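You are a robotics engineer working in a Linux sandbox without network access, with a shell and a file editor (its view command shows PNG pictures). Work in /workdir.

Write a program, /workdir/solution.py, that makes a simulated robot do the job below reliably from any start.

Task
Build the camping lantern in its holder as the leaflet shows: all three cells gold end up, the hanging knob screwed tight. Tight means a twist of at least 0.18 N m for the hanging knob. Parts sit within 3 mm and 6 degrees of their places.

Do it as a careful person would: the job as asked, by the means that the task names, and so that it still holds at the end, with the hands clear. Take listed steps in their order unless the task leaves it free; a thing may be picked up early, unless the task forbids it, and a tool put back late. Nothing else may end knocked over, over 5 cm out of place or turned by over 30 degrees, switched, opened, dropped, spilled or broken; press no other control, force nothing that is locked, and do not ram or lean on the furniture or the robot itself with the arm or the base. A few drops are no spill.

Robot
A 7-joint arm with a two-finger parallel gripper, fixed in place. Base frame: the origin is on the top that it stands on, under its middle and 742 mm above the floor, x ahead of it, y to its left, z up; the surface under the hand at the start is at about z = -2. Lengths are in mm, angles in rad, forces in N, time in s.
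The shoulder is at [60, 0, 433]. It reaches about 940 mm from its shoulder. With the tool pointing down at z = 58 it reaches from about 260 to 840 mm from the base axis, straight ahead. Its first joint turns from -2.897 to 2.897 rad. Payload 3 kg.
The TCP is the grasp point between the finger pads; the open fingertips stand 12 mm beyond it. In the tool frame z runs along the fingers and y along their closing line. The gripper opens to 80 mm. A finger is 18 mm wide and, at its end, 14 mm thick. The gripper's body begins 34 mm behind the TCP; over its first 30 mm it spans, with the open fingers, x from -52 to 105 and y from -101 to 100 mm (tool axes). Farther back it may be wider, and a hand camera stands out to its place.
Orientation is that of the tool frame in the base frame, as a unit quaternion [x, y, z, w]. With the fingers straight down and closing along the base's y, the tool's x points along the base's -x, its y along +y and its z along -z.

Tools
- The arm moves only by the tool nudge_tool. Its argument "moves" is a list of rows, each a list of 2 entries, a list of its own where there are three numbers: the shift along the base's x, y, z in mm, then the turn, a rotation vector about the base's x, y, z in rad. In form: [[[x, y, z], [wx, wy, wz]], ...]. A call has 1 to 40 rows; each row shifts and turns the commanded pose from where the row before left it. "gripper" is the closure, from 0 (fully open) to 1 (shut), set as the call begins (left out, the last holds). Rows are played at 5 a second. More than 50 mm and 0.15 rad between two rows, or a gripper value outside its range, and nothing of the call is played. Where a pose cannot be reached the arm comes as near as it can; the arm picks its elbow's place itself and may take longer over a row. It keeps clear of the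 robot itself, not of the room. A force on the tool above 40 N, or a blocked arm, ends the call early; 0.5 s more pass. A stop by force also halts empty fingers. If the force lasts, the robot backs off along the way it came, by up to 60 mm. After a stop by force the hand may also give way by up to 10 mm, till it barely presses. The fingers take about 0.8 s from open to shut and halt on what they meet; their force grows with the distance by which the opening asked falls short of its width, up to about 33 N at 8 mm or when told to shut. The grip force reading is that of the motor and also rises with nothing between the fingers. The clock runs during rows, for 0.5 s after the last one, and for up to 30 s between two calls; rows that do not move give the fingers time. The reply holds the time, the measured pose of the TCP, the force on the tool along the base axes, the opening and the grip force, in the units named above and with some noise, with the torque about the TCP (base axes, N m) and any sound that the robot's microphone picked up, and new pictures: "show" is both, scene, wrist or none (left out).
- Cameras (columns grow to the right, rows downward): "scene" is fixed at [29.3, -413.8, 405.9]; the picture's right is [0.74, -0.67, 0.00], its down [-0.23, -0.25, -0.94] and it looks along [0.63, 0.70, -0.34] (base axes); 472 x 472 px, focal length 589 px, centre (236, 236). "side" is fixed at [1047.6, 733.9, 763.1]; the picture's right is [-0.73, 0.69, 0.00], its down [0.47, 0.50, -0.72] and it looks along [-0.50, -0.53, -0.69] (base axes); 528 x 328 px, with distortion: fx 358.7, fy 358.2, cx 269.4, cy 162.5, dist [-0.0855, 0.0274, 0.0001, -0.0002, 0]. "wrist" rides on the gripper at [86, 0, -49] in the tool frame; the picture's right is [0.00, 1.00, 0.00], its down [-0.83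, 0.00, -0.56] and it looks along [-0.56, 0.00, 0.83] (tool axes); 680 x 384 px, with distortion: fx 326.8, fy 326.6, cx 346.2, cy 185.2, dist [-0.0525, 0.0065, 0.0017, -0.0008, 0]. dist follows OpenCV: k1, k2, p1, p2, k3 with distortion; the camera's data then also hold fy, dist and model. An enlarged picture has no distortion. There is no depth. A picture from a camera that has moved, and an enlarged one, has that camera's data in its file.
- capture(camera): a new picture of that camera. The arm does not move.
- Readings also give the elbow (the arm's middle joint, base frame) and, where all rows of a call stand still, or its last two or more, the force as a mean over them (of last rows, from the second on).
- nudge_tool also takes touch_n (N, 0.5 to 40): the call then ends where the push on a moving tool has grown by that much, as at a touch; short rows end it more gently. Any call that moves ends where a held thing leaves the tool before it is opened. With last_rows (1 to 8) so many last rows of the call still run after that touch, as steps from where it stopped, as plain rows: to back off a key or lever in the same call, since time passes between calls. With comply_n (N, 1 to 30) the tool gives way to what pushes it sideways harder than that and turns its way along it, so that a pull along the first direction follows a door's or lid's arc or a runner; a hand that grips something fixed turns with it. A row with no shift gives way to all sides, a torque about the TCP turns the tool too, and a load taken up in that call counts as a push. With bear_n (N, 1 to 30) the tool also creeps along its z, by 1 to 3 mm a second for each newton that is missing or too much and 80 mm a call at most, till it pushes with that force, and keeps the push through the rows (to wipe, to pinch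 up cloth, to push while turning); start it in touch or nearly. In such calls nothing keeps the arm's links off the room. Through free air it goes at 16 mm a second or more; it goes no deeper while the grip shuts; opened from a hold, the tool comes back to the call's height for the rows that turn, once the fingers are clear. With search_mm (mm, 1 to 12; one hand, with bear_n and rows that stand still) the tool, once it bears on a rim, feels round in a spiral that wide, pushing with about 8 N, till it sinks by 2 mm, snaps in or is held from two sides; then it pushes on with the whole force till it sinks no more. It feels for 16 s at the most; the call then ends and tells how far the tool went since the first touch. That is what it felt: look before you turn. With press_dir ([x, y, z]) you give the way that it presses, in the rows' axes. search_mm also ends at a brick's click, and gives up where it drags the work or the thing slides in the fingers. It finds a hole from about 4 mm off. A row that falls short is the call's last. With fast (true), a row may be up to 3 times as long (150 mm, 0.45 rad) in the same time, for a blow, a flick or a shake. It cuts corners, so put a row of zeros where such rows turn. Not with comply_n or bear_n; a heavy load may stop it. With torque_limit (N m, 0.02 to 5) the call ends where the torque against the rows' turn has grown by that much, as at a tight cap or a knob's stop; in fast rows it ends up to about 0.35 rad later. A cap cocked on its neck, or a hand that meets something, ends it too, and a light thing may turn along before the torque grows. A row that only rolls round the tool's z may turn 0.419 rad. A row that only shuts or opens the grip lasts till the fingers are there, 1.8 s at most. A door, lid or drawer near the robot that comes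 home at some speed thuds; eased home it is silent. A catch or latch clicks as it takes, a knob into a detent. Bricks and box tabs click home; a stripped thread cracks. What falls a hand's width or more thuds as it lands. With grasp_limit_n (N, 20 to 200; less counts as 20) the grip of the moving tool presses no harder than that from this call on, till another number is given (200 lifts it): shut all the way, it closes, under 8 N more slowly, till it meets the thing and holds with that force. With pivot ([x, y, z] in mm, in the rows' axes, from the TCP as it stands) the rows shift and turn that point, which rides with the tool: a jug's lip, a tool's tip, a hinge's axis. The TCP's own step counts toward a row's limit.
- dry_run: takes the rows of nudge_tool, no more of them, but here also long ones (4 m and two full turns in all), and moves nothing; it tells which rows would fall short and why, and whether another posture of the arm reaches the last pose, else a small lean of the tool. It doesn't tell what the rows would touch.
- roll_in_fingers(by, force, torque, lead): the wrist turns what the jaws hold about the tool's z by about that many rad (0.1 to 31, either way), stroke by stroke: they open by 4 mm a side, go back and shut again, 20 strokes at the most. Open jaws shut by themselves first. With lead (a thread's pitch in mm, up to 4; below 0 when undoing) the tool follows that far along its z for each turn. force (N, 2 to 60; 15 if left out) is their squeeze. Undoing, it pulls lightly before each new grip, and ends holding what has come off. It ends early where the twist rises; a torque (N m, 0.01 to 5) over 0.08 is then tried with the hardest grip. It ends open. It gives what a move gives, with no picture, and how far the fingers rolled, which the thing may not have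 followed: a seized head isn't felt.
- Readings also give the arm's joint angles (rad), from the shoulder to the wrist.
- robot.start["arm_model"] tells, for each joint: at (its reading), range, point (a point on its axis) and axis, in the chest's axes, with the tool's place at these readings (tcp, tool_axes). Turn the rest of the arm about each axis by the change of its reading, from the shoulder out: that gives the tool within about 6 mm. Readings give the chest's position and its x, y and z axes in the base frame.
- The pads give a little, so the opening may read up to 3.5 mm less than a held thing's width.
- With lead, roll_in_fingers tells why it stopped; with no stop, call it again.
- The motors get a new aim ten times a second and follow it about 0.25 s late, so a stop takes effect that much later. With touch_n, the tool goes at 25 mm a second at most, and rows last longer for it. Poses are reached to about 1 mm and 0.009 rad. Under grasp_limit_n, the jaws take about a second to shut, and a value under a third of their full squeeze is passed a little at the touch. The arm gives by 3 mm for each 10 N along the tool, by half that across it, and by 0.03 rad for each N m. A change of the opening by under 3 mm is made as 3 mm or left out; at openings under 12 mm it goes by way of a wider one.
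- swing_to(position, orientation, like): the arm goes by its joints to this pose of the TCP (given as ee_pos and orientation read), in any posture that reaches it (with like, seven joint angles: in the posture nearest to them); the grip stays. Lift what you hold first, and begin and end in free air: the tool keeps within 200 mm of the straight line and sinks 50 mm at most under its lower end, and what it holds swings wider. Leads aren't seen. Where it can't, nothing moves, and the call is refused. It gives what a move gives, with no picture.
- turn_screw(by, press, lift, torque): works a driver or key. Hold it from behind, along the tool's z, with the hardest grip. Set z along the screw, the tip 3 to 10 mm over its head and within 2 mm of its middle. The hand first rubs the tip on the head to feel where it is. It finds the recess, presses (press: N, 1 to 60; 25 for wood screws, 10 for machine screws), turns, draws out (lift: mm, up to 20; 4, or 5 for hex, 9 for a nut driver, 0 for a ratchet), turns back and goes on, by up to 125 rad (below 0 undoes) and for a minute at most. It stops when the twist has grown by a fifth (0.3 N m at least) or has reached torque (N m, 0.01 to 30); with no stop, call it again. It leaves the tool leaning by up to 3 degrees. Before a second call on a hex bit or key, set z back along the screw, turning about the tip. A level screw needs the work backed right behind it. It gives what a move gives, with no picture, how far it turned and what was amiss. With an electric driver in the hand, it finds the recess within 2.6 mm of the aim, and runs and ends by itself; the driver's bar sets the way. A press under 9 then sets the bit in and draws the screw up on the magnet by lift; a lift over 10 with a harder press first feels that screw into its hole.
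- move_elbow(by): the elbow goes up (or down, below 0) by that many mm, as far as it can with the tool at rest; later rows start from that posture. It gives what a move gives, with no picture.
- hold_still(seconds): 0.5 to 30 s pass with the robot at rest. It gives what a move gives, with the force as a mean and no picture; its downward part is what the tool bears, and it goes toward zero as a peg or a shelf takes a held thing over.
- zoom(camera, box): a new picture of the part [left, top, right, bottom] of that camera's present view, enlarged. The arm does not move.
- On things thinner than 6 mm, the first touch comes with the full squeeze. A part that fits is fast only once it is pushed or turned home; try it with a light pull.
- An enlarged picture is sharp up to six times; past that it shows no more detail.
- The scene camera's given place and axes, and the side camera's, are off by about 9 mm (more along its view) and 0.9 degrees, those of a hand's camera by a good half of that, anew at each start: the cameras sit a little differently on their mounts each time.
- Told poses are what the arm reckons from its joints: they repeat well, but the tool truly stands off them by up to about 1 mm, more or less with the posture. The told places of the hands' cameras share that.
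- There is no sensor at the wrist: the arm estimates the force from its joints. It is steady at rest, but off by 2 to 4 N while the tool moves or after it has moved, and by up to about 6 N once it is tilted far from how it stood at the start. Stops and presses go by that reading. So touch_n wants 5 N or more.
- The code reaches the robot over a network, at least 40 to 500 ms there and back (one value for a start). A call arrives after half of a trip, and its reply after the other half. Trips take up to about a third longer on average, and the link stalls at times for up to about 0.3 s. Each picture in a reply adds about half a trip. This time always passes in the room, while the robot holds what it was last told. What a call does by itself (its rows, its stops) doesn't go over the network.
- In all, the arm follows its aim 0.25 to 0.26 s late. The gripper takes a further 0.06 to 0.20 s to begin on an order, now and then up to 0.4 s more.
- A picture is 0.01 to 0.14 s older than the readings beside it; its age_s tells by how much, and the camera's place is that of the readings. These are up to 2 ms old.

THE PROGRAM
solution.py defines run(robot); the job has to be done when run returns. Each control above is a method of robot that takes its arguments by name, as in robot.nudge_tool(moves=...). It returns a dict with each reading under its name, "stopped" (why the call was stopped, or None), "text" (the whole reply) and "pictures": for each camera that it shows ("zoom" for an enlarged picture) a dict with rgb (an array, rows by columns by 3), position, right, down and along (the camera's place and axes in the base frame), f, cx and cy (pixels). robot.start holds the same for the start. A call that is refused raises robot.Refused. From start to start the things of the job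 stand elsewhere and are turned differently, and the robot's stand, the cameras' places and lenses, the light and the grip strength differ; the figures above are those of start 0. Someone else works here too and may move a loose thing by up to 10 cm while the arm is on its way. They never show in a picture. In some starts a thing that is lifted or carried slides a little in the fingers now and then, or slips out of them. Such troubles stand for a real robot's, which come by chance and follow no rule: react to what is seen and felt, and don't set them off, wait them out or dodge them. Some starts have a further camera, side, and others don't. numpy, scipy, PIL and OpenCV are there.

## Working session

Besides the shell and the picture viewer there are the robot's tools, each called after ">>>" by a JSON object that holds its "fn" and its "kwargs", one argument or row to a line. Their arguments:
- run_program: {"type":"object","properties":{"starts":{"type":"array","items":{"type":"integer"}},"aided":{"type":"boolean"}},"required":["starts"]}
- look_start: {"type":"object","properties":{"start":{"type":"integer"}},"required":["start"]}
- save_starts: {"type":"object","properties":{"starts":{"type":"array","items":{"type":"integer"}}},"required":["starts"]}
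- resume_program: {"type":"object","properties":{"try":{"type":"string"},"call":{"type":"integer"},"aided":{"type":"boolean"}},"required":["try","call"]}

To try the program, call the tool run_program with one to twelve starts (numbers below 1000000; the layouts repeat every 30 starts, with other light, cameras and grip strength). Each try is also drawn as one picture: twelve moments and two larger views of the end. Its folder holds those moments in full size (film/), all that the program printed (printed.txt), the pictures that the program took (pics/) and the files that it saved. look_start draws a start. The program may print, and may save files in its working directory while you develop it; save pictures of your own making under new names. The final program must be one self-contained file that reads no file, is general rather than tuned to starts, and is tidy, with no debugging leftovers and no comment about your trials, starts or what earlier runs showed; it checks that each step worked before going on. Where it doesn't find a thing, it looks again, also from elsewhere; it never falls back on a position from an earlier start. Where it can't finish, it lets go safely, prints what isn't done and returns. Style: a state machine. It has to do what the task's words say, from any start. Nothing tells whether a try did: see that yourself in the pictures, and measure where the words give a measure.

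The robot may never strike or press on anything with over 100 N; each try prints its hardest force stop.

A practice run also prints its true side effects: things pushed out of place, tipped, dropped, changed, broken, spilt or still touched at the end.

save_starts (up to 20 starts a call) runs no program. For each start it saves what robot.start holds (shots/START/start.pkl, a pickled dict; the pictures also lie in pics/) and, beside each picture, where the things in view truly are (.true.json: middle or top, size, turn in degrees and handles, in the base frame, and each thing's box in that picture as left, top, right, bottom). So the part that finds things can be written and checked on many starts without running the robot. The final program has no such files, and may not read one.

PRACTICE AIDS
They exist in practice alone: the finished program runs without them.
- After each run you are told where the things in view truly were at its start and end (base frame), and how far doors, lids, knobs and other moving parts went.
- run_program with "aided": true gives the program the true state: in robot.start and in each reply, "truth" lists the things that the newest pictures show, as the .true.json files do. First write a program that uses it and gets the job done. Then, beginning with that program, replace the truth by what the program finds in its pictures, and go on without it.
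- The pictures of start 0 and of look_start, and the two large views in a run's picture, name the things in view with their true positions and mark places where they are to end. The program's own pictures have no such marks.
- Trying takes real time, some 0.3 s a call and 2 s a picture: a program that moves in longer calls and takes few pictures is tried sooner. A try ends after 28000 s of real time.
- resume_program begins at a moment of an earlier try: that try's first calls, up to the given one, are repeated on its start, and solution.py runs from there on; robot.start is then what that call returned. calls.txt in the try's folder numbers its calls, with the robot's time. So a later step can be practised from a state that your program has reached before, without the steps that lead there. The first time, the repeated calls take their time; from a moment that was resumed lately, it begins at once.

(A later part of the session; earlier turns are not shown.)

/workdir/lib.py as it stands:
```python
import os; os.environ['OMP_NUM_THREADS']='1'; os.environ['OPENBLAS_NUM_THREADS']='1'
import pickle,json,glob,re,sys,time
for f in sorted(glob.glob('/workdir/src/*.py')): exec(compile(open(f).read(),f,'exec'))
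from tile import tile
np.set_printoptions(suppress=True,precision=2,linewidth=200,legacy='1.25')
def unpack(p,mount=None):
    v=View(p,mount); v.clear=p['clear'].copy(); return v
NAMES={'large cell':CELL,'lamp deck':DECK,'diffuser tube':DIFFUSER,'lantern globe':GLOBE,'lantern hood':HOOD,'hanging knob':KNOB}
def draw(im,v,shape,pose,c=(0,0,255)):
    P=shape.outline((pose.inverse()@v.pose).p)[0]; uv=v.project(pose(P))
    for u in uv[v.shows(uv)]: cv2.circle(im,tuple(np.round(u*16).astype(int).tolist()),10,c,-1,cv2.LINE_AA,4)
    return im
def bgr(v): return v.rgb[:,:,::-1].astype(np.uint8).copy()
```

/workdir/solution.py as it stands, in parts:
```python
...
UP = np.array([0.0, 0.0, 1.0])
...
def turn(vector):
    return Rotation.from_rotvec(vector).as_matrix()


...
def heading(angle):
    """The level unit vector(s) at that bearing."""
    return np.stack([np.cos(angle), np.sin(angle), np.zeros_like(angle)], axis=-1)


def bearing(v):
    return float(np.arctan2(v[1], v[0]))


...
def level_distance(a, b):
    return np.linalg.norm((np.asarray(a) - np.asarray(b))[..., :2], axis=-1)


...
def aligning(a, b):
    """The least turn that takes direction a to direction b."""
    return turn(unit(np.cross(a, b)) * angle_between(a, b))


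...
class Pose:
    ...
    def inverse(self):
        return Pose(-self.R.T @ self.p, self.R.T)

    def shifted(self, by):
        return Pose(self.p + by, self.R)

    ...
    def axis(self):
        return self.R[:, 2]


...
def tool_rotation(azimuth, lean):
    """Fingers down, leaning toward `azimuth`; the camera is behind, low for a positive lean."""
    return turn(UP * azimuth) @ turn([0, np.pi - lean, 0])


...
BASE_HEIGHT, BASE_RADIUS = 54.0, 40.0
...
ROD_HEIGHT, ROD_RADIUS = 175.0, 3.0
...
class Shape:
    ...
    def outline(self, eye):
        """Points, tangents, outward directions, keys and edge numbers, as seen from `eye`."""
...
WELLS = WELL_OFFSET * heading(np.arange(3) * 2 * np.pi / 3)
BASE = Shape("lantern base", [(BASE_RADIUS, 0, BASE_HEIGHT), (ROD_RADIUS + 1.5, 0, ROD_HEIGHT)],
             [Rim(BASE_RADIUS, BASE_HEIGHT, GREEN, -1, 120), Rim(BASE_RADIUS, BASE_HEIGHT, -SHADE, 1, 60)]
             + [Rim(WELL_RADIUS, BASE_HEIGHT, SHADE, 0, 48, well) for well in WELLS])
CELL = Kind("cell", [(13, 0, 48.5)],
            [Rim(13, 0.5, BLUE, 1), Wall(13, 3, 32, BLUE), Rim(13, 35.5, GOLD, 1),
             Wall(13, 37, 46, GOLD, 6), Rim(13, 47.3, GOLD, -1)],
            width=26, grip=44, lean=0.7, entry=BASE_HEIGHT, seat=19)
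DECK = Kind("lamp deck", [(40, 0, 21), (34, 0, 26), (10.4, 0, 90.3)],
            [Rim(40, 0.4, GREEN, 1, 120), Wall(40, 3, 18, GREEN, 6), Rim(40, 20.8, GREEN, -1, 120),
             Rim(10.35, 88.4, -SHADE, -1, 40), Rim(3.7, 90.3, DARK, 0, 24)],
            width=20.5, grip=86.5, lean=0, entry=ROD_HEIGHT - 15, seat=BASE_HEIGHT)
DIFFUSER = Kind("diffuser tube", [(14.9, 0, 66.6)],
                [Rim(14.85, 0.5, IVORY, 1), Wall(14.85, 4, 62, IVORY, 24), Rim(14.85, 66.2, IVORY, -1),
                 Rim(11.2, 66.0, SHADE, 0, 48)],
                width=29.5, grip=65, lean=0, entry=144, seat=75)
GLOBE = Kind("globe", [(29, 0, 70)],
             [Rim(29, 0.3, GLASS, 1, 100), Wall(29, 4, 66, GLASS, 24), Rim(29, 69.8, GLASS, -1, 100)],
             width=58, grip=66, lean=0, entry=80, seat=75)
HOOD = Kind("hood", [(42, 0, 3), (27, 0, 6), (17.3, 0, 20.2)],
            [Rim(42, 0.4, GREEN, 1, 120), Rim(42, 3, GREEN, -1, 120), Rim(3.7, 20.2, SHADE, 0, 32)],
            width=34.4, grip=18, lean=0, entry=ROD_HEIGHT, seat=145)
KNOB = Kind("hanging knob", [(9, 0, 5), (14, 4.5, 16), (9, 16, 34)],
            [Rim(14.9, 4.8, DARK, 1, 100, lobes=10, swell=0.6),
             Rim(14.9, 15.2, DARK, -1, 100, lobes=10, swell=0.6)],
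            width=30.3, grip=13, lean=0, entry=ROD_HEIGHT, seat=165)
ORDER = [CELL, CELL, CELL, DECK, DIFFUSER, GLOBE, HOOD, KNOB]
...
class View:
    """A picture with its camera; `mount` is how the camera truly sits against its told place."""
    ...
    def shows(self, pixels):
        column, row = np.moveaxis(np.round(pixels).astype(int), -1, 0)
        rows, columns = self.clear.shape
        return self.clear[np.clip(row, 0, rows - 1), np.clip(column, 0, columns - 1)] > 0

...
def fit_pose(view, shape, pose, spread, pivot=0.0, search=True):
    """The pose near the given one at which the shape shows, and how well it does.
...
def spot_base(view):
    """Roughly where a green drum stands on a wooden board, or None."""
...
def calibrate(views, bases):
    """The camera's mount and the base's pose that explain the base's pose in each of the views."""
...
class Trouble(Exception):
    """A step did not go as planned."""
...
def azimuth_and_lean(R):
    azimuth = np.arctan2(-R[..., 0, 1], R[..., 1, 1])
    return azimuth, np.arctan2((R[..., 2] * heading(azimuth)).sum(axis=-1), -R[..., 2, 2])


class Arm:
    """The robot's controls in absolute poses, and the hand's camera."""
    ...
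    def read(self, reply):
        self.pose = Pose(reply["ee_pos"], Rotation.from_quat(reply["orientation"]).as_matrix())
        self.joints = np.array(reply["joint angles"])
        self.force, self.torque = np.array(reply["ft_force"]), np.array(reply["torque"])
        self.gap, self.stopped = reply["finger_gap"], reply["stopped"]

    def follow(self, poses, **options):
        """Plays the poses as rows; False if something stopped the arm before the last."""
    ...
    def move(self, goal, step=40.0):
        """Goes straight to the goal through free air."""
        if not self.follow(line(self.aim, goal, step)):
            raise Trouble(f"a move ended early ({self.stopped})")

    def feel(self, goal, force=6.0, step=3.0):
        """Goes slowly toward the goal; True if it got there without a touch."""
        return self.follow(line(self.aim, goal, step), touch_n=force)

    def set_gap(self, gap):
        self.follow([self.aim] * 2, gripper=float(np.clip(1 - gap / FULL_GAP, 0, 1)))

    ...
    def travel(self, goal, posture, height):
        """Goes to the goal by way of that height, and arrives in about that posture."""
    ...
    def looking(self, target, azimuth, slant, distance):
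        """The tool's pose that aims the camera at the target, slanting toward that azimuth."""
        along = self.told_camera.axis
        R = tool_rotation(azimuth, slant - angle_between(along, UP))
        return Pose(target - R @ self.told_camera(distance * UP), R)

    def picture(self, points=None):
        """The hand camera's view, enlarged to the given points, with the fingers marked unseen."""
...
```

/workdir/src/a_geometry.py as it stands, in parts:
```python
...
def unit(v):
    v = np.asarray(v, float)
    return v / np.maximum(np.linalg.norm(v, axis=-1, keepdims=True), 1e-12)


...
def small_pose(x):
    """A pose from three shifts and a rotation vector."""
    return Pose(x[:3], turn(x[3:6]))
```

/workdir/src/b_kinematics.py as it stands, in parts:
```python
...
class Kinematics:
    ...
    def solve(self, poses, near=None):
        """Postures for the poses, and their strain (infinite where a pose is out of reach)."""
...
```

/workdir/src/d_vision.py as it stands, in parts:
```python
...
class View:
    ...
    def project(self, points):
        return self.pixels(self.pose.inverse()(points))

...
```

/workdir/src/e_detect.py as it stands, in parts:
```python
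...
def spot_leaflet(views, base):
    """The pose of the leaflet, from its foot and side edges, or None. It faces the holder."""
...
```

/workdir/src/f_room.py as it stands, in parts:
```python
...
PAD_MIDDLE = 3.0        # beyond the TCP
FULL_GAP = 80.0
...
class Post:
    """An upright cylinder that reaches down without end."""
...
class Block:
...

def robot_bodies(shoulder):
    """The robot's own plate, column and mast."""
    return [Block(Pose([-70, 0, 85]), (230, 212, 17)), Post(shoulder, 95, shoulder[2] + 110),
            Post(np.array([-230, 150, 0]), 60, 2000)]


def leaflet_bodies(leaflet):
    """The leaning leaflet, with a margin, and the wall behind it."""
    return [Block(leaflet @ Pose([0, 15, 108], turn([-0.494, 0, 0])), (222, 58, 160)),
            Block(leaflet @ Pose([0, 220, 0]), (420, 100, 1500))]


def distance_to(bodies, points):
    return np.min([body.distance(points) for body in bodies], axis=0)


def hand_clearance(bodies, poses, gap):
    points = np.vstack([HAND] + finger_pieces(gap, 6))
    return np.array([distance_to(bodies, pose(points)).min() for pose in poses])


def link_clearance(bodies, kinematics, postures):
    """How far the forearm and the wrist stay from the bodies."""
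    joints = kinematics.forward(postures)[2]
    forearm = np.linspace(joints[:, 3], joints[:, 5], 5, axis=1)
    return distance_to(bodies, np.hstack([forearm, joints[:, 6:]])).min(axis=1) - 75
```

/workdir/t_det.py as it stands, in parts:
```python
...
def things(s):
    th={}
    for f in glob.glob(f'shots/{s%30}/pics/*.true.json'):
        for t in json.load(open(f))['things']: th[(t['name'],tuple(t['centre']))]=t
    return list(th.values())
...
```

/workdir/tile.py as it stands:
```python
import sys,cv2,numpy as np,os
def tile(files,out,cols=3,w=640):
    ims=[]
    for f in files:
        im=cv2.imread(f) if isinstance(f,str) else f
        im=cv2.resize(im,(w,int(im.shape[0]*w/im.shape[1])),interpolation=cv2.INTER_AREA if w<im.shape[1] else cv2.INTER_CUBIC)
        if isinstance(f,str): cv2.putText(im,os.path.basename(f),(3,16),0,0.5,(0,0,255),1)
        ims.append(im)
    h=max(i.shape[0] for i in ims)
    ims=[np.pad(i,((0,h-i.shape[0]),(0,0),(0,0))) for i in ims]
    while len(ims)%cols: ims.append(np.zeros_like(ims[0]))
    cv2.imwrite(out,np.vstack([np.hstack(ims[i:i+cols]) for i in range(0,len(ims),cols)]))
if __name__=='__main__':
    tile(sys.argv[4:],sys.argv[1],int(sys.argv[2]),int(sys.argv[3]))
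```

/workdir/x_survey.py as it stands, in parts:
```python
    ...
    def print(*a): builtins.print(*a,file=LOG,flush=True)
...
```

```bash
cd /workdir && ls runs | tail -30; cat shots/0/pics/*scene*.true.json | head -c 3500; echo; ls shots/0 shots/0/pics; cat t_det.py
```

```text
003_start3
004_start9
005_start9
006_start9
007_start0
007_start11
008_start1
008_start10
008_start12
008_start14
008_start2
008_start21
008_start22
008_start26
008_start3
008_start4
008_start6
008_start7
{"time_s": 0.0, "things": [{"name": "large cell", "centre": [377.0, 231.0, 23.0], "size": [26.0, 26.0, 50.0], "yaw": -133.0, "tilt": 0, "foot_top_z": [-2.0, 48.0], "box": [93, 304, 116, 345]}, {"name": "large cell", "centre": [693.0, 408.0, 23.0], "size": [26.0, 26.0, 50.0], "yaw": -146.0, "tilt": 0, "foot_top_z": [-2.0, 48.0], "box": [197, 221, 212, 250]}, {"name": "large cell", "centre": [786.0, 293.0, 23.0], "size": [26.0, 26.0, 50.0], "yaw": 38.0, "tilt": 0, "foot_top_z": [-2.0, 48.0], "box": [276, 224, 291, 253]}, {"name": "lamp deck", "centre": [819.0, 400.0, 43.0], "size": [80.0, 80.0, 90.0], "yaw": -56.0, "tilt": 0, "foot_top_z": [-2.0, 88.0], "box": [239, 188, 276, 239]}, {"name": "diffuser tube", "centre": [586.0, 15.0, 31.0], "size": [30.0, 30.0, 67.0], "yaw": -30.0, "tilt": 0, "foot_top_z": [-2.0, 65.0], "box": [321, 295, 347, 352]}, {"name": "lantern globe", "centre": [710.0, 133.0, 33.0], "size": [58.0, 58.0, 70.0], "yaw": 168.0, "tilt": 0, "foot_top_z": [-2.0, 68.0], "box": [305, 242, 345, 297]}, {"name": "lantern hood", "centre": [462.0, -50.0, 8.0], "size": [84.0, 84.0, 20.0], "yaw": 159.0, "tilt": 0, "foot_top_z": [-2.0, 18.0], "box": [269, 383, 346, 433]}, {"name": "hanging knob", "centre": [325.0, 154.0, 15.0], "size": [31.0, 31.0, 34.0], "yaw": -39.0, "tilt": 0, "foot_top_z":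 [-2.0, 32.0], "box": [86, 355, 114, 383]}, {"name": "lantern base", "centre": [602.0, 216.0, 91.0], "size": [86.0, 86.0, 163.0], "yaw": -140.0, "tilt": 0, "foot_top_z": [10.0, 173.0], "box": [207, 185, 267, 299]}]}
shots/0:
pics
start.pkl

shots/0/pics:
000_scene.json
000_scene.png
000_scene.true.json
000_side.json
000_side.png
000_side.true.json
000_wrist.json
000_wrist.png
000_wrist.true.json
from lib import *
def unproj(v,u,z):
    d=v.pose.R@np.r_[(np.array(u)-v.centre)/v.f,1]; return v.pose.p+d*(z-v.pose.p[2])/d[2]
def things(s):
    th={}
    for f in glob.glob(f'shots/{s%30}/pics/*.true.json'):
        for t in json.load(open(f))['things']: th[(t['name'],tuple(t['centre']))]=t
    return list(th.values())
k=680/560
for s,us in((21,[(181,34),(385,98)]),(2,[(442,51),(241,103),(466,72)]),(7,[(440,30),(256,116)])):
    d=pickle.load(open(f'runs/008_start{s}/data.pkl','rb')); v=unpack(d['wide'][2],small_pose(d['mount'])); print([unproj(v,np.array(u)*k,100) for u in us])
for f in sorted(glob.glob('runs/008*/data.pkl')):
    s=int(re.search(r'start(\d+)',f)[1]); d=pickle.load(open(f,'rb')); V=[unpack(p,small_pose(d['mount'])) for p in d['wide']]; b=d['base'][0]; T=things(s)
    t0=time.time(); L,sc=spot_leaflet(V,b); tl=[t for t in T if t['name']=='lantern leaflet']
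    print('==',s,'leaflet %.2f'%sc,(L.p[:2]-tl[0]['centre'][:2],round(np.degrees(bearing(L.R[:,0]))-tl[0]['yaw'],1)) if tl else L.p,'%.1fs'%(time.time()-t0),end=' ')
    for name,kind in NAMES.items():
        tp=np.array([t['centre'] for t in T if t['name']==name]); best=np.zeros(len(tp)); bm=np.zeros(len(tp)); false=0; fm=0
        for v in V:
            P,S=spot_parts(v,kind,b[2])
            ok=(distance_to(leaflet_bodies(L)[:1],P+10*UP)>0)&(level_distance(P,b)>75)
            for p,sc in list(zip(P[ok],S[ok]))[:5]:
                e=level_distance(tp,p); pose,fit=fit_pose(v,kind,Pose(p),[5,5,0,0,0,0])
                if e.min()<6: best[e.argmin()]=max(best[e.argmin()],sc); bm[e.argmin()]=max(bm[e.argmin()],fit.match)
                else: false=max(false,sc); fm=max(fm,fit.match*(fit.seen>0.8))
        print('| %s %.2f/%.2f m%.2f/%.2f'%(kind.name[-4:],best.min(),false,bm.min(),fm),end=' ')
    print('%.1fs'%(time.time()-t0))
```

View /workdir/start0/pics/000_scene.png

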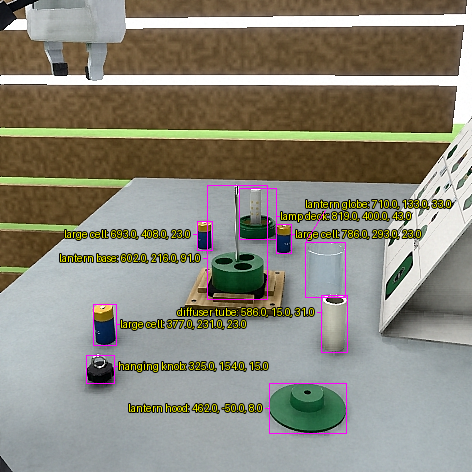

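```bash
cd /workdir && python3 - <<'E'
from lib import *
for s in (10,11,21,26):
    f=f'runs/008_start{s}/data.pkl'
    if not os.path.exists(f): continue
    d=pickle.load(open(f,'rb')); v=unpack(d['wide'][2],small_pose(d['mount'])); im=bgr(v)
    for z,c in((100,(0,0,255)),(70,(255,0,0))):
        P=np.array([[150,-125,z],[150,210,z],[-200,210,z],[-200,-125,z]],float)
        cv2.polylines(im,[v.project(P).astype(np.int32)],True,c,1)
    cv2.imwrite(f'pics/pl{s}.png',im); print(s,im.shape,v.pose.p)
tile('pics/t.png',2,680,[f'pics/pl{s}.png' for s in (10,21,26)])
E
ls runs/007_start11 runs/007_start11/pics | head -40; python3 -c "
import pickle
d=pickle.load(open('/workdir/shots/0/start.pkl','rb')); print(d.keys()); print(d['text'][:3000])"
```

```text
10 (385, 680, 3) [258.74 134.98 489.31]
21 (385, 680, 3) [278.44  85.99 490.47]
26 (385, 680, 3) [324.21 112.02 480.42]
runs/007_start11:
calls.txt
data.pkl
film
film.png
pics
printed.txt
solution.py

runs/007_start11/pics:
000_scene.json
000_scene.png
000_side.json
000_side.png
000_wrist.json
000_wrist.png
003_zoom.json
003_zoom.png
004_zoom.json
004_zoom.png
009_zoom.json
009_zoom.png
014_zoom.json
014_zoom.png
019_zoom.json
019_zoom.png
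024_zoom.json
024_zoom.png
029_zoom.json
029_zoom.png
033_zoom.json
033_zoom.png
037_zoom.json
037_zoom.png
042_zoom.json
042_zoom.png
dict_keys(['stopped', 'text', 'time', 'ee_pos', 'orientation', 'ft_force', 'torque', 'finger_gap', 'grasp_force', 'joint angles', 'elbow', 'chest position', 'chest axes', 'pictures', 'arm_model'])
time: 0.0
ee_pos: [427.3, 336.2, 340.7]
orientation: [0.0, 1.0, 0.0, 0.0]
ft_force: [0.0, 0.0, 0.0]
torque: [0.0, 0.0, 0.0]
finger_gap: 80.0
grasp_force: 0.1
joint angles: [0.719, -0.026, 0.021, 2.354, 0.0, 0.815, 0.742]
elbow: [114.0, 49.9, 751.1]
chest position: [-0.2, 0.0, 433.1]
chest axes: [[1.0, 0.0001, 0.0], [-0.0001, 1.0, 0.0], [0.0, 0.0, 1.0]][ WARN:0@0.198] global loadsave.cpp:275 findDecoder imread_('p'): can't open/read file: check file path/integrity
Traceback (most recent call last):
  File "<stdin>", line 10, in <module>
  File "/workdir/tile.py", line 6, in tile
    im=cv2.resize(im,(w,int(im.shape[0]*w/im.shape[1])),interpolation=cv2.INTER_AREA if w<im.shape[1] else cv2.INTER_CUBIC)
                            ^^^^^^^^
AttributeError: 'NoneType' object has no attribute 'shape'
```

View /workdir/pics/t.png

```text
The path /workdir/pics/t.png does not exist. Please provide a valid path.
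```

```bash
cd /workdir && cat tile.py; python3 tile.py pics/t.png 2 680 pics/pl10.png pics/pl21.png pics/pl26.png
```

```text
import sys,cv2,numpy as np,os
def tile(files,out,cols=3,w=640):
    ims=[]
    for f in files:
        im=cv2.imread(f) if isinstance(f,str) else f
        im=cv2.resize(im,(w,int(im.shape[0]*w/im.shape[1])),interpolation=cv2.INTER_AREA if w<im.shape[1] else cv2.INTER_CUBIC)
        if isinstance(f,str): cv2.putText(im,os.path.basename(f),(3,16),0,0.5,(0,0,255),1)
        ims.append(im)
    h=max(i.shape[0] for i in ims)
    ims=[np.pad(i,((0,h-i.shape[0]),(0,0),(0,0))) for i in ims]
    while len(ims)%cols: ims.append(np.zeros_like(ims[0]))
    cv2.imwrite(out,np.vstack([np.hstack(ims[i:i+cols]) for i in range(0,len(ims),cols)]))
if __name__=='__main__':
    tile(sys.argv[4:],sys.argv[1],int(sys.argv[2]),int(sys.argv[3]))
```

View /workdir/pics/t.png

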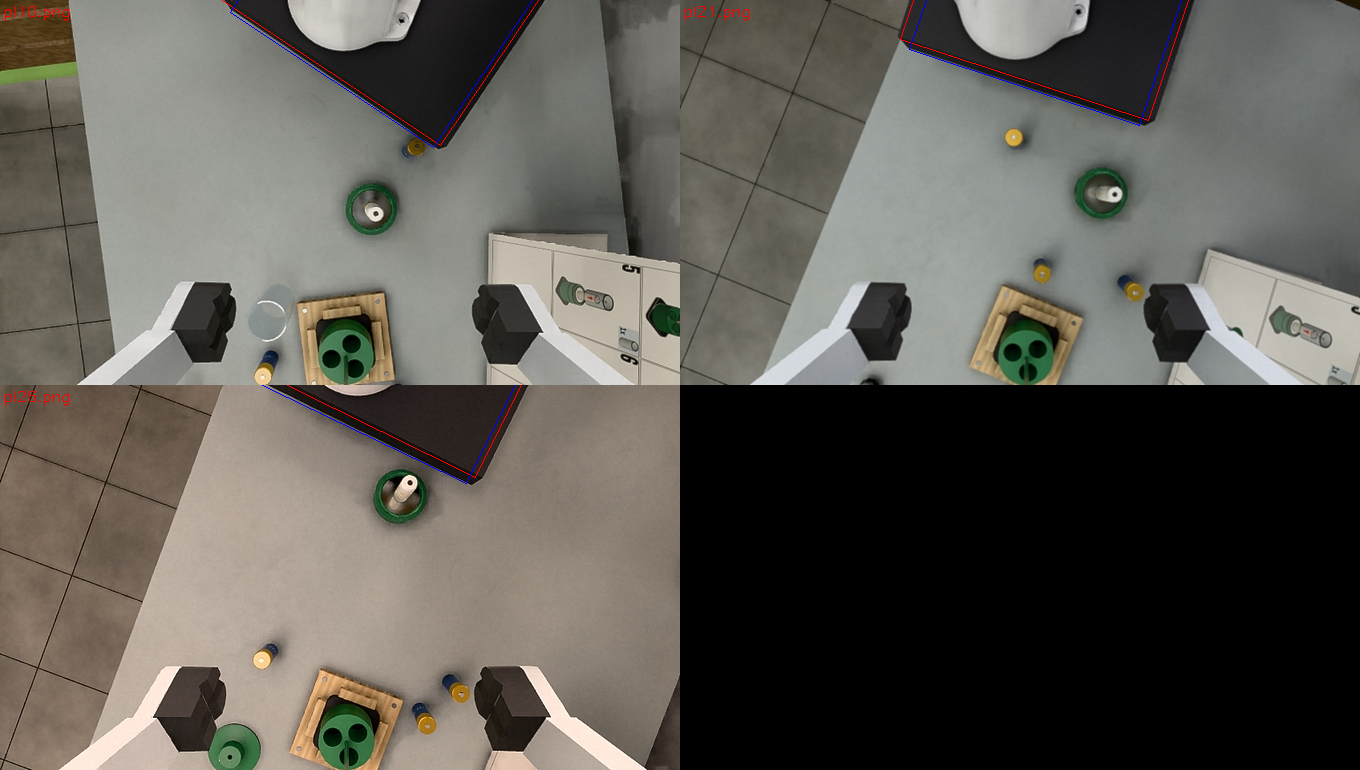

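```bash
cd /workdir && python3 - <<'E'
from lib import *
ims=[]
for f in sorted(glob.glob('runs/008*/data.pkl')):
    d=pickle.load(open(f,'rb'))
    for k in (2,0):
        v=unpack(d['wide'][k],small_pose(d['mount']))
        u=v.project(np.array([150,215,85.]))
        if 30<u[0]<650 and 30<u[1]<355:
            u0=(u-30).astype(int); im=bgr(v)[u0[1]:u0[1]+60,u0[0]:u0[0]+60]
            im=cv2.resize((255*(im/255.)**0.5).astype(np.uint8),None,fx=5,fy=5,interpolation=cv2.INTER_CUBIC)
            for z,c in((100,(0,0,255)),(70,(255,0,0))):
                for P in ([150,210,z],[150,220,z],[150,180,z],[120,220,z]):
                    cv2.circle(im,tuple(((v.project(np.array(P,float))-u0+.5)*5-.5).round().astype(int).tolist()),2,c,-1)
            ims.append(im); print(f,k,v.pose.p)
tile(ims[:10],'pics/t.png',5,300)
E
python3 tile.py pics/t2.png 2 700 shots/10/pics/000_side.png shots/11/pics/000_side.png shots/10/pics/000_scene.png shots/26/pics/000_side.png 2>&1 | tail -1; ls shots/10/pics shots/11/pics shots/26/pics runs/008_start10/film
```

```text
runs/008_start1/data.pkl 2 [280.77  70.88 478.39]
runs/008_start10/data.pkl 2 [258.74 134.98 489.31]
runs/008_start12/data.pkl 2 [323.35  95.42 481.61]
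runs/008_start14/data.pkl 2 [198.35 279.93 481.15]
runs/008_start2/data.pkl 2 [ 90.47 287.43 477.49]
runs/008_start21/data.pkl 2 [278.44  85.99 490.47]
runs/008_start26/data.pkl 2 [324.21 112.02 480.42]
runs/008_start3/data.pkl 2 [ 78.07 291.88 494.97]
runs/008_start4/data.pkl 2 [272.2  100.04 489.03]
runs/008_start6/data.pkl 2 [272.82 148.75 487.08]
runs/008_start7/data.pkl 2 [120.22 276.39 485.64]
runs/008_start10/film:
00_0s.png
01_7s.png
02_7s.png
03_14s.png
04_20s.png
05_26s.png
06_26s.png
07_32s.png
08_39s.png
09_46s.png
10_46s.png
11_49s.png

shots/10/pics:
000_scene.json
000_scene.png
000_scene.true.json
000_side.json
000_side.png
000_side.true.json
000_wrist.json
000_wrist.png
000_wrist.true.json

shots/11/pics:
000_scene.json
000_scene.png
000_scene.true.json
000_side.json
000_side.png
000_side.true.json
000_wrist.json
000_wrist.png
000_wrist.true.json

shots/26/pics:
000_scene.json
000_scene.png
000_scene.true.json
000_side.json
000_side.png
000_side.true.json
000_wrist.json
000_wrist.png
000_wrist.true.json
```

View /workdir/pics/t.png

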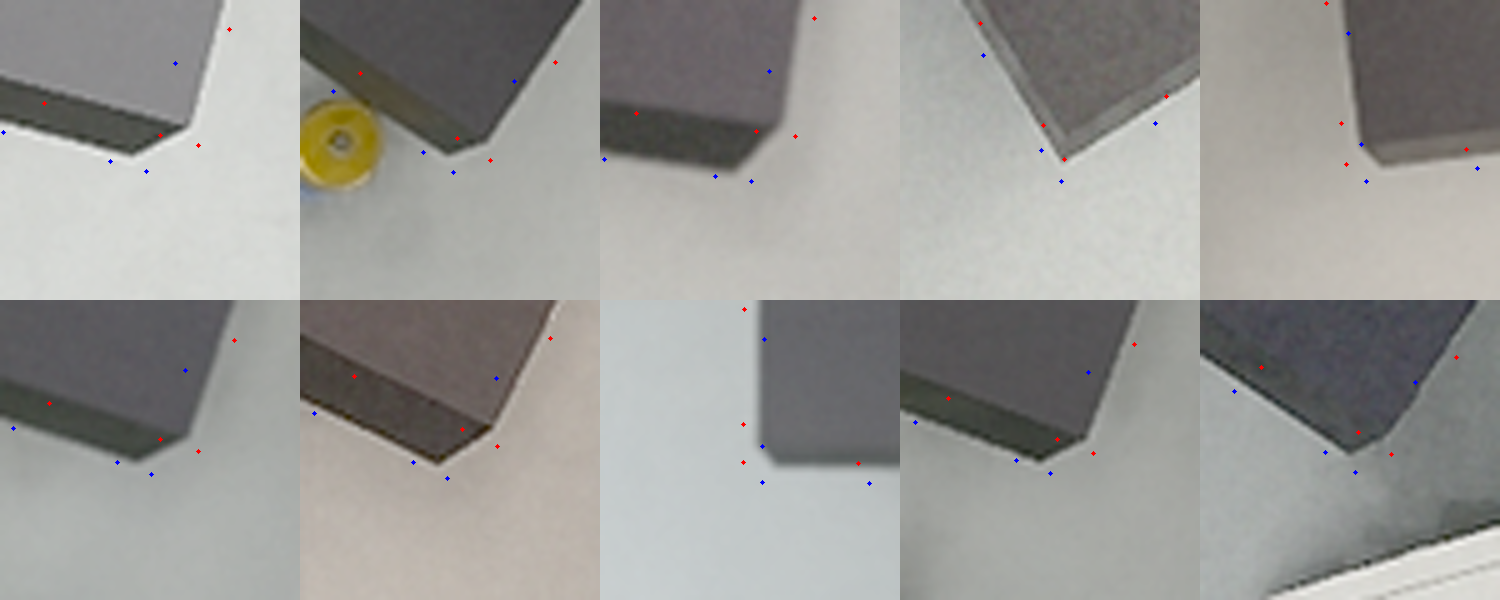

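```bash
cd /workdir && python3 - <<'E'
from lib import *
D={1:((188,127),(133,156)),10:((187,141),(150,156)),12:((179,124),(136,172)),14:((167,135),(163,162)),2:((161,146),(180,167)),21:((187,136),(136,162)),26:((193,128),(137,165)),3:((159,148),(174,165)),4:((187,137),(140,163)),6:((187,136),(150,156))}
for j in (0,1):
    A=0;b=0
    for s,us in D.items():
        d=pickle.load(open(f'runs/008_start{s}/data.pkl','rb')); v=unpack(d['wide'][2],small_pose(d['mount']))
        u0=(v.project(np.array([150,215,85.]))-30).astype(int); u=u0+(np.array(us[j])+.5)/5-.5
        r=unit(v.pose.R@np.r_[(u-v.centre)/v.f,1]); M=np.eye(3)-np.outer(r,r); A=A+M; b=b+M@v.pose.p
    print(np.linalg.solve(A,b))
E
python3 tile.py pics/t2.png 2 700 shots/10/pics/000_side.png runs/008_start10/film/11_49s.png
```

```text
[146.4  216.39  99.63]
[146.95 216.2   68.39]
```

View /workdir/pics/t2.png

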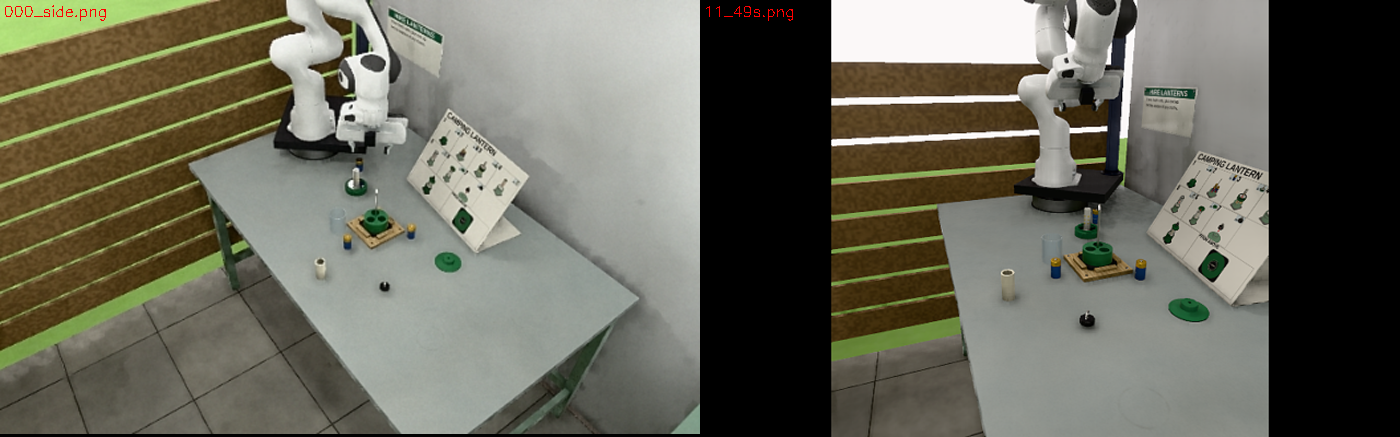

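```bash
cd /workdir && python3 - <<'E'
import re
s=open('src/f_room.py').read()
s=s.replace('''def robot_bodies(shoulder):
    """The robot's own plate, column and mast."""
    return [Block(Pose([-70, 0, 85]), (230, 212, 17)), Post(shoulder, 95, shoulder[2] + 110),
            Post(np.array([-230, 150, 0]), 60, 2000)]
''','''ROBOT_PLATE = Block(Pose([-33, 46, 84]), (180, 171, 16))


def robot_bodies(shoulder):
    """The robot's own plate, column and mast."""
    return [ROBOT_PLATE, Post(shoulder, 70, shoulder[2] + 110), Post(np.array([-166, 169, 0]), 55, 2000)]
''')
open('src/f_room.py','w').write(s)
E
cat > src/h_job.py <<'E'
# ---------------------------------------------------------------- the job

HOLDER_RADIUS, HOLDER_HEIGHT = 105.0, 24.0
CRUISE = 300.0          # height of the TCP over the table between places
AZIMUTHS = np.arange(24) * np.pi / 12


@dataclass(eq=False)
class Part:
    kind: Kind
    pose: Pose

    def bodies(self):
        return [Post(self.pose.p, radius, self.pose.p[2] + high) for radius, _, high in self.kind.solids]


def corners(shape, pose, margin):
    radius = max(solid[0] for solid in shape.solids) + margin
    height = max(solid[2] for solid in shape.solids)
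    rim = radius * heading(AZIMUTHS)
    return pose(np.vstack([rim - 0.5 * margin * UP, rim + (height + 0.5 * margin) * UP]))


class Job:
    def __init__(self, robot):
        self.robot, self.arm = robot, Arm(robot)
        self.fixed = robot_bodies(self.arm.kinematics.shoulder)
        self.base = None
        self.loose, self.fitted = [], []
        self.part = self.held = None

    @property
    def table(self):
        return 0.0 if self.base is None else self.base.p[2]

    def bodies(self, without=None):
        return self.fixed + [body for part in self.loose + self.fitted if part is not without for body in part.bodies()]

    def rate(self, poses, gap, without=None, way=None):
        """Postures for the poses, and costs that grow with strain and with nearness to things."""
        arm, bodies = self.arm, self.bodies(without)
        postures, strain = arm.kinematics.solve(poses)
        room = hand_clearance(bodies, poses, gap)
        if way is not None:
            for step in (30, 60, 100):
                room = np.minimum(room, hand_clearance(bodies, [p.shifted(step * way) for p in poses], gap))
        top = [Post(np.zeros(3), 5000, self.table)]
        room = np.minimum(room, 15 + link_clearance(bodies + top, arm.kinematics, postures))
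        cost = strain + 0.02 * ((postures - arm.joints) ** 2).sum(axis=1) + 6 * np.exp(-np.maximum(room, 0) / 8)
        cost[(room < 3) | (hand_clearance(top, poses, gap) < 2.5)] = np.inf
        self.rooms = room
        return postures, cost

    def look_from(self, poses, costs):
        postures, cost = self.rate(poses, FULL_GAP)
        best = np.argmin(cost + costs)
        if np.isinf(cost[best]):
            raise Trouble("no place to look from")
        self.arm.travel(poses[best], postures[best], self.table + CRUISE)

    def outward(self, place):
        return bearing(place - self.arm.kinematics.shoulder)

    def find_holder(self):
        arm = self.arm
        place = spot_base(View(self.robot.start["pictures"]["scene"]))
        choices = [(a, s) for a in (0, np.pi / 2, -np.pi / 2) for s in (0.1, 0.25, 0.4)]
        self.look_from([arm.looking(place, self.outward(place) + a, s, 430) for a, s in choices],
                       [4 * s * s for a, s in choices])
        place = spot_base(arm.picture())
        view = arm.picture(place + 50 * UP + 75 * heading(AZIMUTHS))
        fits = [fit_pose(view, BASE, Pose(place, turn(UP * yaw)), [16, 16, 20, 0, 0, 0.3]) for yaw in AZIMUTHS[:8:2]]
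        base, fit = max(fits, key=lambda found: found[1].match)
        views, bases = [view], [base]
        top, outward = base.p + BASE_HEIGHT * UP, self.outward(base.p)
        for azimuth, slant, distance, aside in [(-np.pi / 2, 0.3, 300, 110), (0, 0.65, 380, 0), (0, 0.2, 270, 0),
                                                (np.pi / 2, 0.3, 300, -110), (np.pi, 0.55, 360, 0)]:
            target = top + aside * heading(outward + azimuth + np.pi / 2)
            self.look_from([arm.looking(target, outward + azimuth + by, slant, distance) for by in (0, -0.4, 0.4)],
                           [0, 0.3, 0.3])
            views.append(arm.picture(top + 62 * heading(AZIMUTHS)))
            bases.append(fit_pose(views[-1], BASE, base, [14, 14, 14, 0, 0, 0.05])[0])
        arm.mount, self.base, fit = calibrate(views, bases)
        self.fixed += [Post(self.base.p, radius, self.table + height) for radius, height in
                       ((HOLDER_RADIUS, HOLDER_HEIGHT), (BASE_RADIUS + 2, BASE_HEIGHT - 15), (ROD_RADIUS, ROD_HEIGHT))]
        note('CAL', fit.x[:3], fit.x[3:6] * 1000, self.base.p, fit.match)
        return self.survey

    def choose_part(self):
        if len(self.fitted) == len(ORDER):
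            return self.tighten
        kind = ORDER[len(self.fitted)]
        parts = [part for part in self.loose if part.kind is kind]
        if not parts:
            return self.survey
        self.part = min(parts, key=lambda part: level_distance(part.pose.p, self.base.p))
        return self.pick

    def gripping(self, kind, place, azimuth, lean):
        R = tool_rotation(azimuth, lean)
        return Pose(place + kind.grip * UP - PAD_MIDDLE * R[:, 2], R)

    def way_out(self, place):
        """The direction in which a part leaves its place: up, and away from the robot's plate if near."""
        local = ROBOT_PLATE.pose.inverse()(place)
        away = (local - np.clip(local, np.negative(ROBOT_PLATE.half), ROBOT_PLATE.half)) * [1, 1, 0]
        return UP + 0.6 * unit(away) * (np.linalg.norm(away) < 60)

    def measure(self, shape, pose, spread, pivot=0.0):
        view = self.arm.picture(corners(shape, pose, 4 + max(spread[:3])))
        seen, fit = fit_pose(view, shape, pose, spread, pivot)
        show(view, shape, seen, fit, pose)
        return seen, fit

    def pick(self):
        arm, part, kind = self.arm, self.part, self.part.kind
        gap = min(kind.width + 24, FULL_GAP)
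        way = self.way_out(part.pose.p)
        leans = [kind.lean] + [lean for lean in (-0.7, -0.5, -0.3, -0.15, 0, 0.15, 0.3, 0.5, 0.7) if lean != kind.lean]
        choices = [(azimuth, lean) for lean in leans for azimuth in AZIMUTHS]
        postures, cost = self.rate([self.gripping(kind, part.pose.p, *choice) for choice in choices], gap, part, way)
        cost += [0 if lean == kind.lean else 4 + 2 * abs(lean) for _, lean in choices]
        best = np.argmin(cost)
        note('PICK', kind.name, part.pose.p, np.array(choices[best]), cost[best], self.rooms[best], postures[best])
        if np.isinf(cost[best]):
            raise Trouble(f"no way to grip the {kind.name}")
        arm.set_gap(gap)
        rise = kind.height - kind.grip + 35
        arm.travel(self.gripping(kind, part.pose.p, *choices[best]).shifted(100 * way), postures[best], self.table + CRUISE)
        arm.move(self.gripping(kind, part.pose.p, *choices[best]).shifted(rise * way))
        part.pose, fit = self.measure(kind, part.pose, [6, 6, 0, 0, 0, 0.32 * (kind is KNOB)])
        if fit.match < 0.5:
            raise Trouble(f"the {kind.name} is not at its place")
        grip = self.gripping(kind, part.pose.p, *choices[best])
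        if not arm.feel(grip, 8, 5):
            raise Trouble(f"the hand met something on its way to the {kind.name}")
        arm.set_gap(0)
        if abs(arm.gap - kind.width) > 3:
            raise Trouble(f"the fingers missed the {kind.name}")
        part.pose, fit = self.measure(kind, part.pose, [3, 3, 0, 0, 0, 0.32 * (kind is KNOB)])
        self.held = arm.pose.inverse() @ part.pose
        self.measure(kind, part.pose, [3, 3, 3, 0.05, 0.05, 0.32 * (kind is KNOB)], kind.grip)
        arm.move(grip.shifted(100 * way), 20)
        self.loose.remove(part)
        return self.fit if choices[best][1] == kind.lean else self.set_down

    def holding(self, place, azimuth):
        """The tool's pose that stands the held part upright at that place."""
        R = tool_rotation(azimuth, 0)
        R = aligning(R @ self.held.axis, UP) @ R
        return Pose(place - R @ self.held.p, R)

    def set_down(self):
        arm, part, kind = self.arm, self.part, self.part.kind
        gap = min(kind.width + 24, FULL_GAP)
        places = np.vstack([self.base.p + radius * heading(AZIMUTHS) for radius in (150, 190)])
        reach = level_distance(places, arm.kinematics.shoulder)
        merit = np.minimum(distance_to(self.bodies(), places + 10 * UP) - kind.radius, 60) - np.abs(reach - 500) / 8
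        place = places[merit.argmax()]
        poses = [self.holding(place, azimuth) for azimuth in AZIMUTHS]
        postures, cost = self.rate(poses, gap)
        best = np.argmin(cost)
        note('SETDOWN', place, AZIMUTHS[best], cost[best])
        arm.travel(poses[best].shifted(15 * UP), postures[best], self.table + CRUISE)
        arm.feel(poses[best].shifted(-1 * UP), 6, 2)
        arm.set_gap(gap)
        part.pose, self.held = Pose(place), None
        self.loose.append(part)
        return self.pick

    def seats(self, kind):
        if kind is not CELL:
            return [self.base.p]
        return [well for well in self.base(WELLS) if all(level_distance(well, p.pose.p) > 10 for p in self.fitted)]

    def fit(self):
        arm, part, kind = self.arm, self.part, self.part.kind
        gap = kind.width + 8
        plans = []
        for seat in self.seats(kind):
            postures, cost = self.rate([self.holding(seat + kind.seat * UP, azimuth) for azimuth in AZIMUTHS], gap)
            best = np.argmin(cost)
            plans.append((cost[best], seat, AZIMUTHS[best], postures[best], self.rooms[best]))
        note('PLANS', [(round(p[0], 2), round(p[2], 2), round(p[4], 1)) for p in plans])
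        cost, seat, azimuth, posture, _ = max(plans, key=lambda plan: plan[0] if plan[0] < np.inf else -1)
        if np.isinf(cost):
            raise Trouble(f"no way to fit the {kind.name}")
        arm.travel(self.holding(seat + (kind.entry + 22) * UP, azimuth), posture, self.table + CRUISE)
        seen, fit = self.measure(kind, arm.pose @ self.held, [3, 3, 3, 0.05, 0.05, 0.32 * (kind is KNOB)], kind.grip)
        free = arm.feel(self.holding(seat + (kind.seat - 6) * UP, azimuth), 7, 3)
        note('DOWN', free, (arm.pose @ self.held).p - seat, arm.force)
        if (arm.pose @ self.held).p[2] - seat[2] > kind.seat + 7 and kind is not KNOB:
            arm.follow([arm.aim] * 3, bear_n=8, search_mm=4, press_dir=[0, 0, -1])
            note('SEARCH', (arm.pose @ self.held).p - seat, arm.force)
        arm.picture()
        if kind is KNOB:
            self.fitted.append(Part(kind, Pose(seat + kind.seat * UP)))
            return self.tighten
        arm.set_gap(gap)
        arm.move(arm.aim.shifted(50 * UP), 15)
        self.fitted.append(Part(kind, Pose(seat + kind.seat * UP)))
        self.held = None
        self.measure(kind, self.fitted[-1].pose, [1, 1, 8, 0, 0, 0])
        return self.choose_part

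    def tighten(self):
        arm = self.arm
        for _ in range(4):
            reply = self.robot.roll_in_fingers(by=25, force=20, torque=0.3, lead=1.0)
            arm.read(reply)
            arm.aim = arm.pose
            arm.picture()
            if reply["stopped"]:
                break
        arm.set_gap(70)
        arm.move(arm.aim.shifted(80 * UP))
        arm.picture()
        return None

    def run(self):
        state = self.find_holder
        while state:
            note('STATE', state.__name__)
            try:
                state = state()
            except Trouble as trouble:
                note('TROUBLE', trouble)
                print(trouble)
                self.arm.picture()
                state = None


def run(robot):
    Job(robot).run()
E
cat > dev.py <<'E'


# ================= dev
import pickle,time,builtins,traceback
np.set_printoptions(suppress=True,precision=2,linewidth=200,legacy='1.25')
LOG=None; SHOWN=[]; STATE={'n':0,'truth':{}}
def note(*a): builtins.print(*[round(x,2) if isinstance(x,float) else x for x in a],file=LOG,flush=True)
def pack(v): return dict(rgb=v.rgb.astype(np.uint8),f=v.f,cx=v.centre[0]+.5,cy=v.centre[1]+.5,position=v.pose.p,right=v.pose.R[:,0],down=v.pose.R[:,1],along=v.pose.R[:,2],clear=v.clear)
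def show(v,shape,pose,fit,prior):
    im=v.rgb[:,:,::-1].astype(np.uint8).copy()
    P=shape.outline((pose.inverse()@v.pose).p)[0]; uv=v.project(pose(P))
    for u in uv[v.shows(uv)]: cv2.circle(im,tuple(np.round(u*16).astype(int).tolist()),14,(0,0,255),-1,cv2.LINE_AA,4)
    cv2.imwrite('m%03d.jpg'%STATE['n'],im)
    T=STATE['job'].arm.pose
    SHOWN.append(dict(n=STATE['n'],view=pack(v),name=shape.name,pose=(pose.p,pose.R),prior=(prior.p,prior.R),tool=(T.p,T.R),truth=STATE.get('last')))
    F=turn(UP*azimuth_and_lean(T.R)[0])
    note('  see',STATE['n'],shape.name,pose.p,'d(fwd,left,up)',(pose.p-prior.p)@F,'tilt',np.degrees(pose.axis@F)[:2],'m%.2f w%.2f s%.2f'%(fit.match,fit.weakest,fit.seen))
class Spy:
    def __init__(s,r): s._r=r; s.start=r.start; s.Refused=r.Refused
    def __getattr__(s,name):
        def call(**k):
            STATE['n']+=1
            try: r=getattr(s._r,name)(**k)
            except s.Refused as e: note('   #%d'%STATE['n'],name,'REFUSED',e); raise
            if r.get('truth'):
                T=r['truth']; T=T['things'] if isinstance(T,dict) else T; STATE['last']=T
            if 'ee_pos' in r:
                o={a:b for a,b in k.items() if a not in('moves','position','orientation','like')}
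                std=('time','ee_pos','orientation','ft_force','torque','finger_gap','grasp_force','joint angles','elbow','chest','truth','pictures')
                extra=[l for l in r['text'].split('\n') if l and not l.startswith(std)]
                note('   #%d'%STATE['n'],name[:5],len(k.get('moves',[])),o or '','t%.0f'%r['time'],np.array(r['ee_pos']),'F',np.array(r['ft_force']),'g',r['finger_gap'],' | '.join(extra)[:400])
            return r
        return call
def run(robot):
    global LOG
    LOG=open('log.txt','w'); job=STATE['job']=Job(Spy(robot))
    try: job.run()
    except Exception: note(traceback.format_exc()); builtins.print(traceback.format_exc()[-600:])
    pickle.dump(dict(shown=SHOWN,base=job.base and (job.base.p,job.base.R),mount=(job.arm.mount.p,job.arm.mount.R)),open('data.pkl','wb'))
E
cat > dev_truth.py <<'E'
NAMES={'large cell':CELL,'lamp deck':DECK,'diffuser tube':DIFFUSER,'lantern globe':GLOBE,'lantern hood':HOOD,'hanging knob':KNOB}
def survey(self):
    arm=self.arm; az=self.outward(self.base.p); V=[]; T=list(self.robot.start['truth'])
    if self.loose or self.fitted: raise Trouble('not found')
    for r in (0,270,-250):
        t=self.base.p+r*heading(az)
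        C=[(a,s) for a in(0,np.pi) for s in (-0.45,-0.3,-0.15,0,0.15,0.3,0.45)]
        self.look_from([arm.looking(t,az+a,s,490) for a,s in C],[4*s*s for a,s in C]); V.append(arm.picture()); T=STATE['last']+T
    self.fixed+=leaflet_bodies(spot_leaflet(V,self.base.p)[0])
    for t in T:
        if t['name'] in NAMES and all(level_distance(p.pose.p,t['centre'])>10 for p in self.loose):
            self.loose.append(Part(NAMES[t['name']],Pose([*t['centre'][:2],self.table])))
    return self.choose_part
Job.survey=survey
E
cat > build.sh <<'E'
#!/bin/bash
cd /workdir; cat src/*.py "$@" > solution.py; python3 -m py_compile solution.py
E
chmod +x build.sh; ./build.sh dev.py dev_truth.py; python3 -c "
import pickle; d=pickle.load(open('runs/008_start1/data.pkl','rb')); print(type(d['truth']), d['truth'][:1] if isinstance(d['truth'],list) else d['truth'].keys())"
```

```text
<class 'list'> [{'name': 'large cell', 'centre': [632.0, 253.0, 21.0], 'size': [26.0, 26.0, 50.0], 'yaw': -58.0, 'tilt': 0, 'foot_top_z': [-4.0, 46.0]}]
```

>>> {"fn": "run_program", "kwargs": {
  "starts": [9,1,2],
  "aided": true
}}

```text
start 9: the program ran to its end; ended at 145 s after 92 calls; force stops 0; side effects: hl cell2 is still touched; picture: runs/009_start9/film.png
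truly, at the start (base frame, mm): large cell middle [80.0, 612.0, 21.0], turned 117.0 degrees; large cell middle [134.0, 807.0, 21.0], turned -54.0 degrees; large cell middle [124.0, 655.0, 21.0], turned 108.0 degrees; lamp deck middle [193.0, 727.0, 41.0], turned 12.0 degrees; diffuser tube middle [326.0, 446.0, 29.0], turned -133.0 degrees; lantern globe middle [115.0, 351.0, 31.0], turned -163.0 degrees; lantern hood middle [243.0, 321.0, 6.0], turned 74.0 degrees; hanging knob middle [49.0, 555.0, 13.0], turned 163.0 degrees; lantern base middle [192.0, 536.0, 89.0], turned -85.0 degrees; lantern leaflet middle [514.0, 531.0, 128.0], turned -85.0 degrees
truly, at the end (base frame, mm): large cell middle [205.0, 519.0, 41.0], turned -32.0 degrees; large cell middle [134.0, 807.0, 121.0], turned -54.0 degrees; large cell middle [201.0, 555.0, 41.0], turned -28.0 degrees; lamp deck middle [193.0, 727.0, 41.0], turned 12.0 degrees; diffuser tube middle [326.0, 446.0, 29.0], turned -133.0 degrees; lantern globe middle [115.0, 351.0, 31.0], turned -163.0 degrees; lantern hood middle [243.0, 321.0, 6.0], turned 74.0 degrees; hanging knob middle [49.0, 555.0, 13.0], turned 163.0 degrees; lantern base middle [192.0, 536.0, 89.0], turned -84.0 degrees
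no way to fit the cell

start 1: the program ran to its end; ended at 133 s after 95 calls; force stops 0; side effects: hl cell3 is still touched; picture: runs/009_start1/film.png
truly, at the start (base frame, mm): large cell middle [632.0, 253.0, 21.0], turned -58.0 degrees; large cell middle [622.0, 53.0, 21.0], turned -33.0 degrees; large cell middle [675.0, 43.0, 21.0], turned -165.0 degrees; lamp deck middle [820.0, 171.0, 41.0], turned 81.0 degrees; diffuser tube middle [552.0, 48.0, 30.0], turned -33.0 degrees; lantern globe middle [495.0, 266.0, 31.0], turned -128.0 degrees; lantern hood middle [230.0, 268.0, 6.0], turned -18.0 degrees; hanging knob middle [382.0, 235.0, 13.0], turned -47.0 degrees; lantern base middle [529.0, 135.0, 90.0], turned 179.0 degrees; lantern leaflet middle [467.0, -156.0, 129.0], turned 169.0 degrees
truly, at the end (base frame, mm): large cell middle [546.0, 125.0, 41.0], turned -163.0 degrees; large cell middle [529.0, 157.0, 41.0], turned 58.0 degrees; large cell middle [674.0, 43.0, 120.0], turned -165.0 degrees; lamp deck middle [820.0, 171.0, 41.0], turned 81.0 degrees; diffuser tube middle [552.0, 48.0, 30.0], turned -33.0 degrees; lantern globe middle [495.0, 266.0, 31.0], turned -128.0 degrees; lantern hood middle [230.0, 268.0, 6.0], turned -18.0 degrees; hanging knob middle [382.0, 235.0, 13.0], turned -47.0 degrees; lantern base middle [528.0, 136.0, 90.0], turned 179.0 degrees; lantern leaflet middle [467.0, -156.0, 129.0], turned 169.0 degrees
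no way to fit the cell

start 2: the program ran to its end; ended at 65 s after 42 calls; force stops 0; side effects: none; picture: runs/009_start2/film.png
truly, at the start (base frame, mm): large cell middle [196.0, 682.0, 21.0], turned 105.0 degrees; large cell middle [339.0, 747.0, 21.0], turned 67.0 degrees; large cell middle [248.0, 652.0, 21.0], turned -103.0 degrees; lamp deck middle [161.0, 835.0, 41.0], turned 91.0 degrees; diffuser tube middle [127.0, 698.0, 29.0], turned 27.0 degrees; lantern globe middle [245.0, 457.0, 31.0], turned 172.0 degrees; lantern hood middle [73.0, 366.0, 6.0], turned -154.0 degrees; hanging knob middle [-32.0, 509.0, 13.0], turned -145.0 degrees; lantern base middle [116.0, 537.0, 89.0], turned -130.0 degrees; lantern leaflet middle [420.0, 406.0, 128.0], turned -128.0 degrees
truly, at the end (base frame, mm): large cell middle [196.0, 682.0, 21.0], turned 105.0 degrees; large cell middle [339.0, 747.0, 21.0], turned 67.0 degrees; large cell middle [248.0, 652.0, 21.0], turned -103.0 degrees; lamp deck middle [161.0, 835.0, 41.0], turned 91.0 degrees; diffuser tube middle [127.0, 698.0, 29.0], turned 27.0 degrees; lantern globe middle [245.0, 457.0, 31.0], turned 172.0 degrees; lantern hood middle [73.0, 366.0, 6.0], turned -154.0 degrees; hanging knob middle [-32.0, 509.0, 13.0], turned -145.0 degrees; lantern base middle [116.0, 537.0, 89.0], turned -130.0 degrees; lantern leaflet middle [420.0, 406.0, 128.0], turned -128.0 degrees
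the cell is not at its place
```

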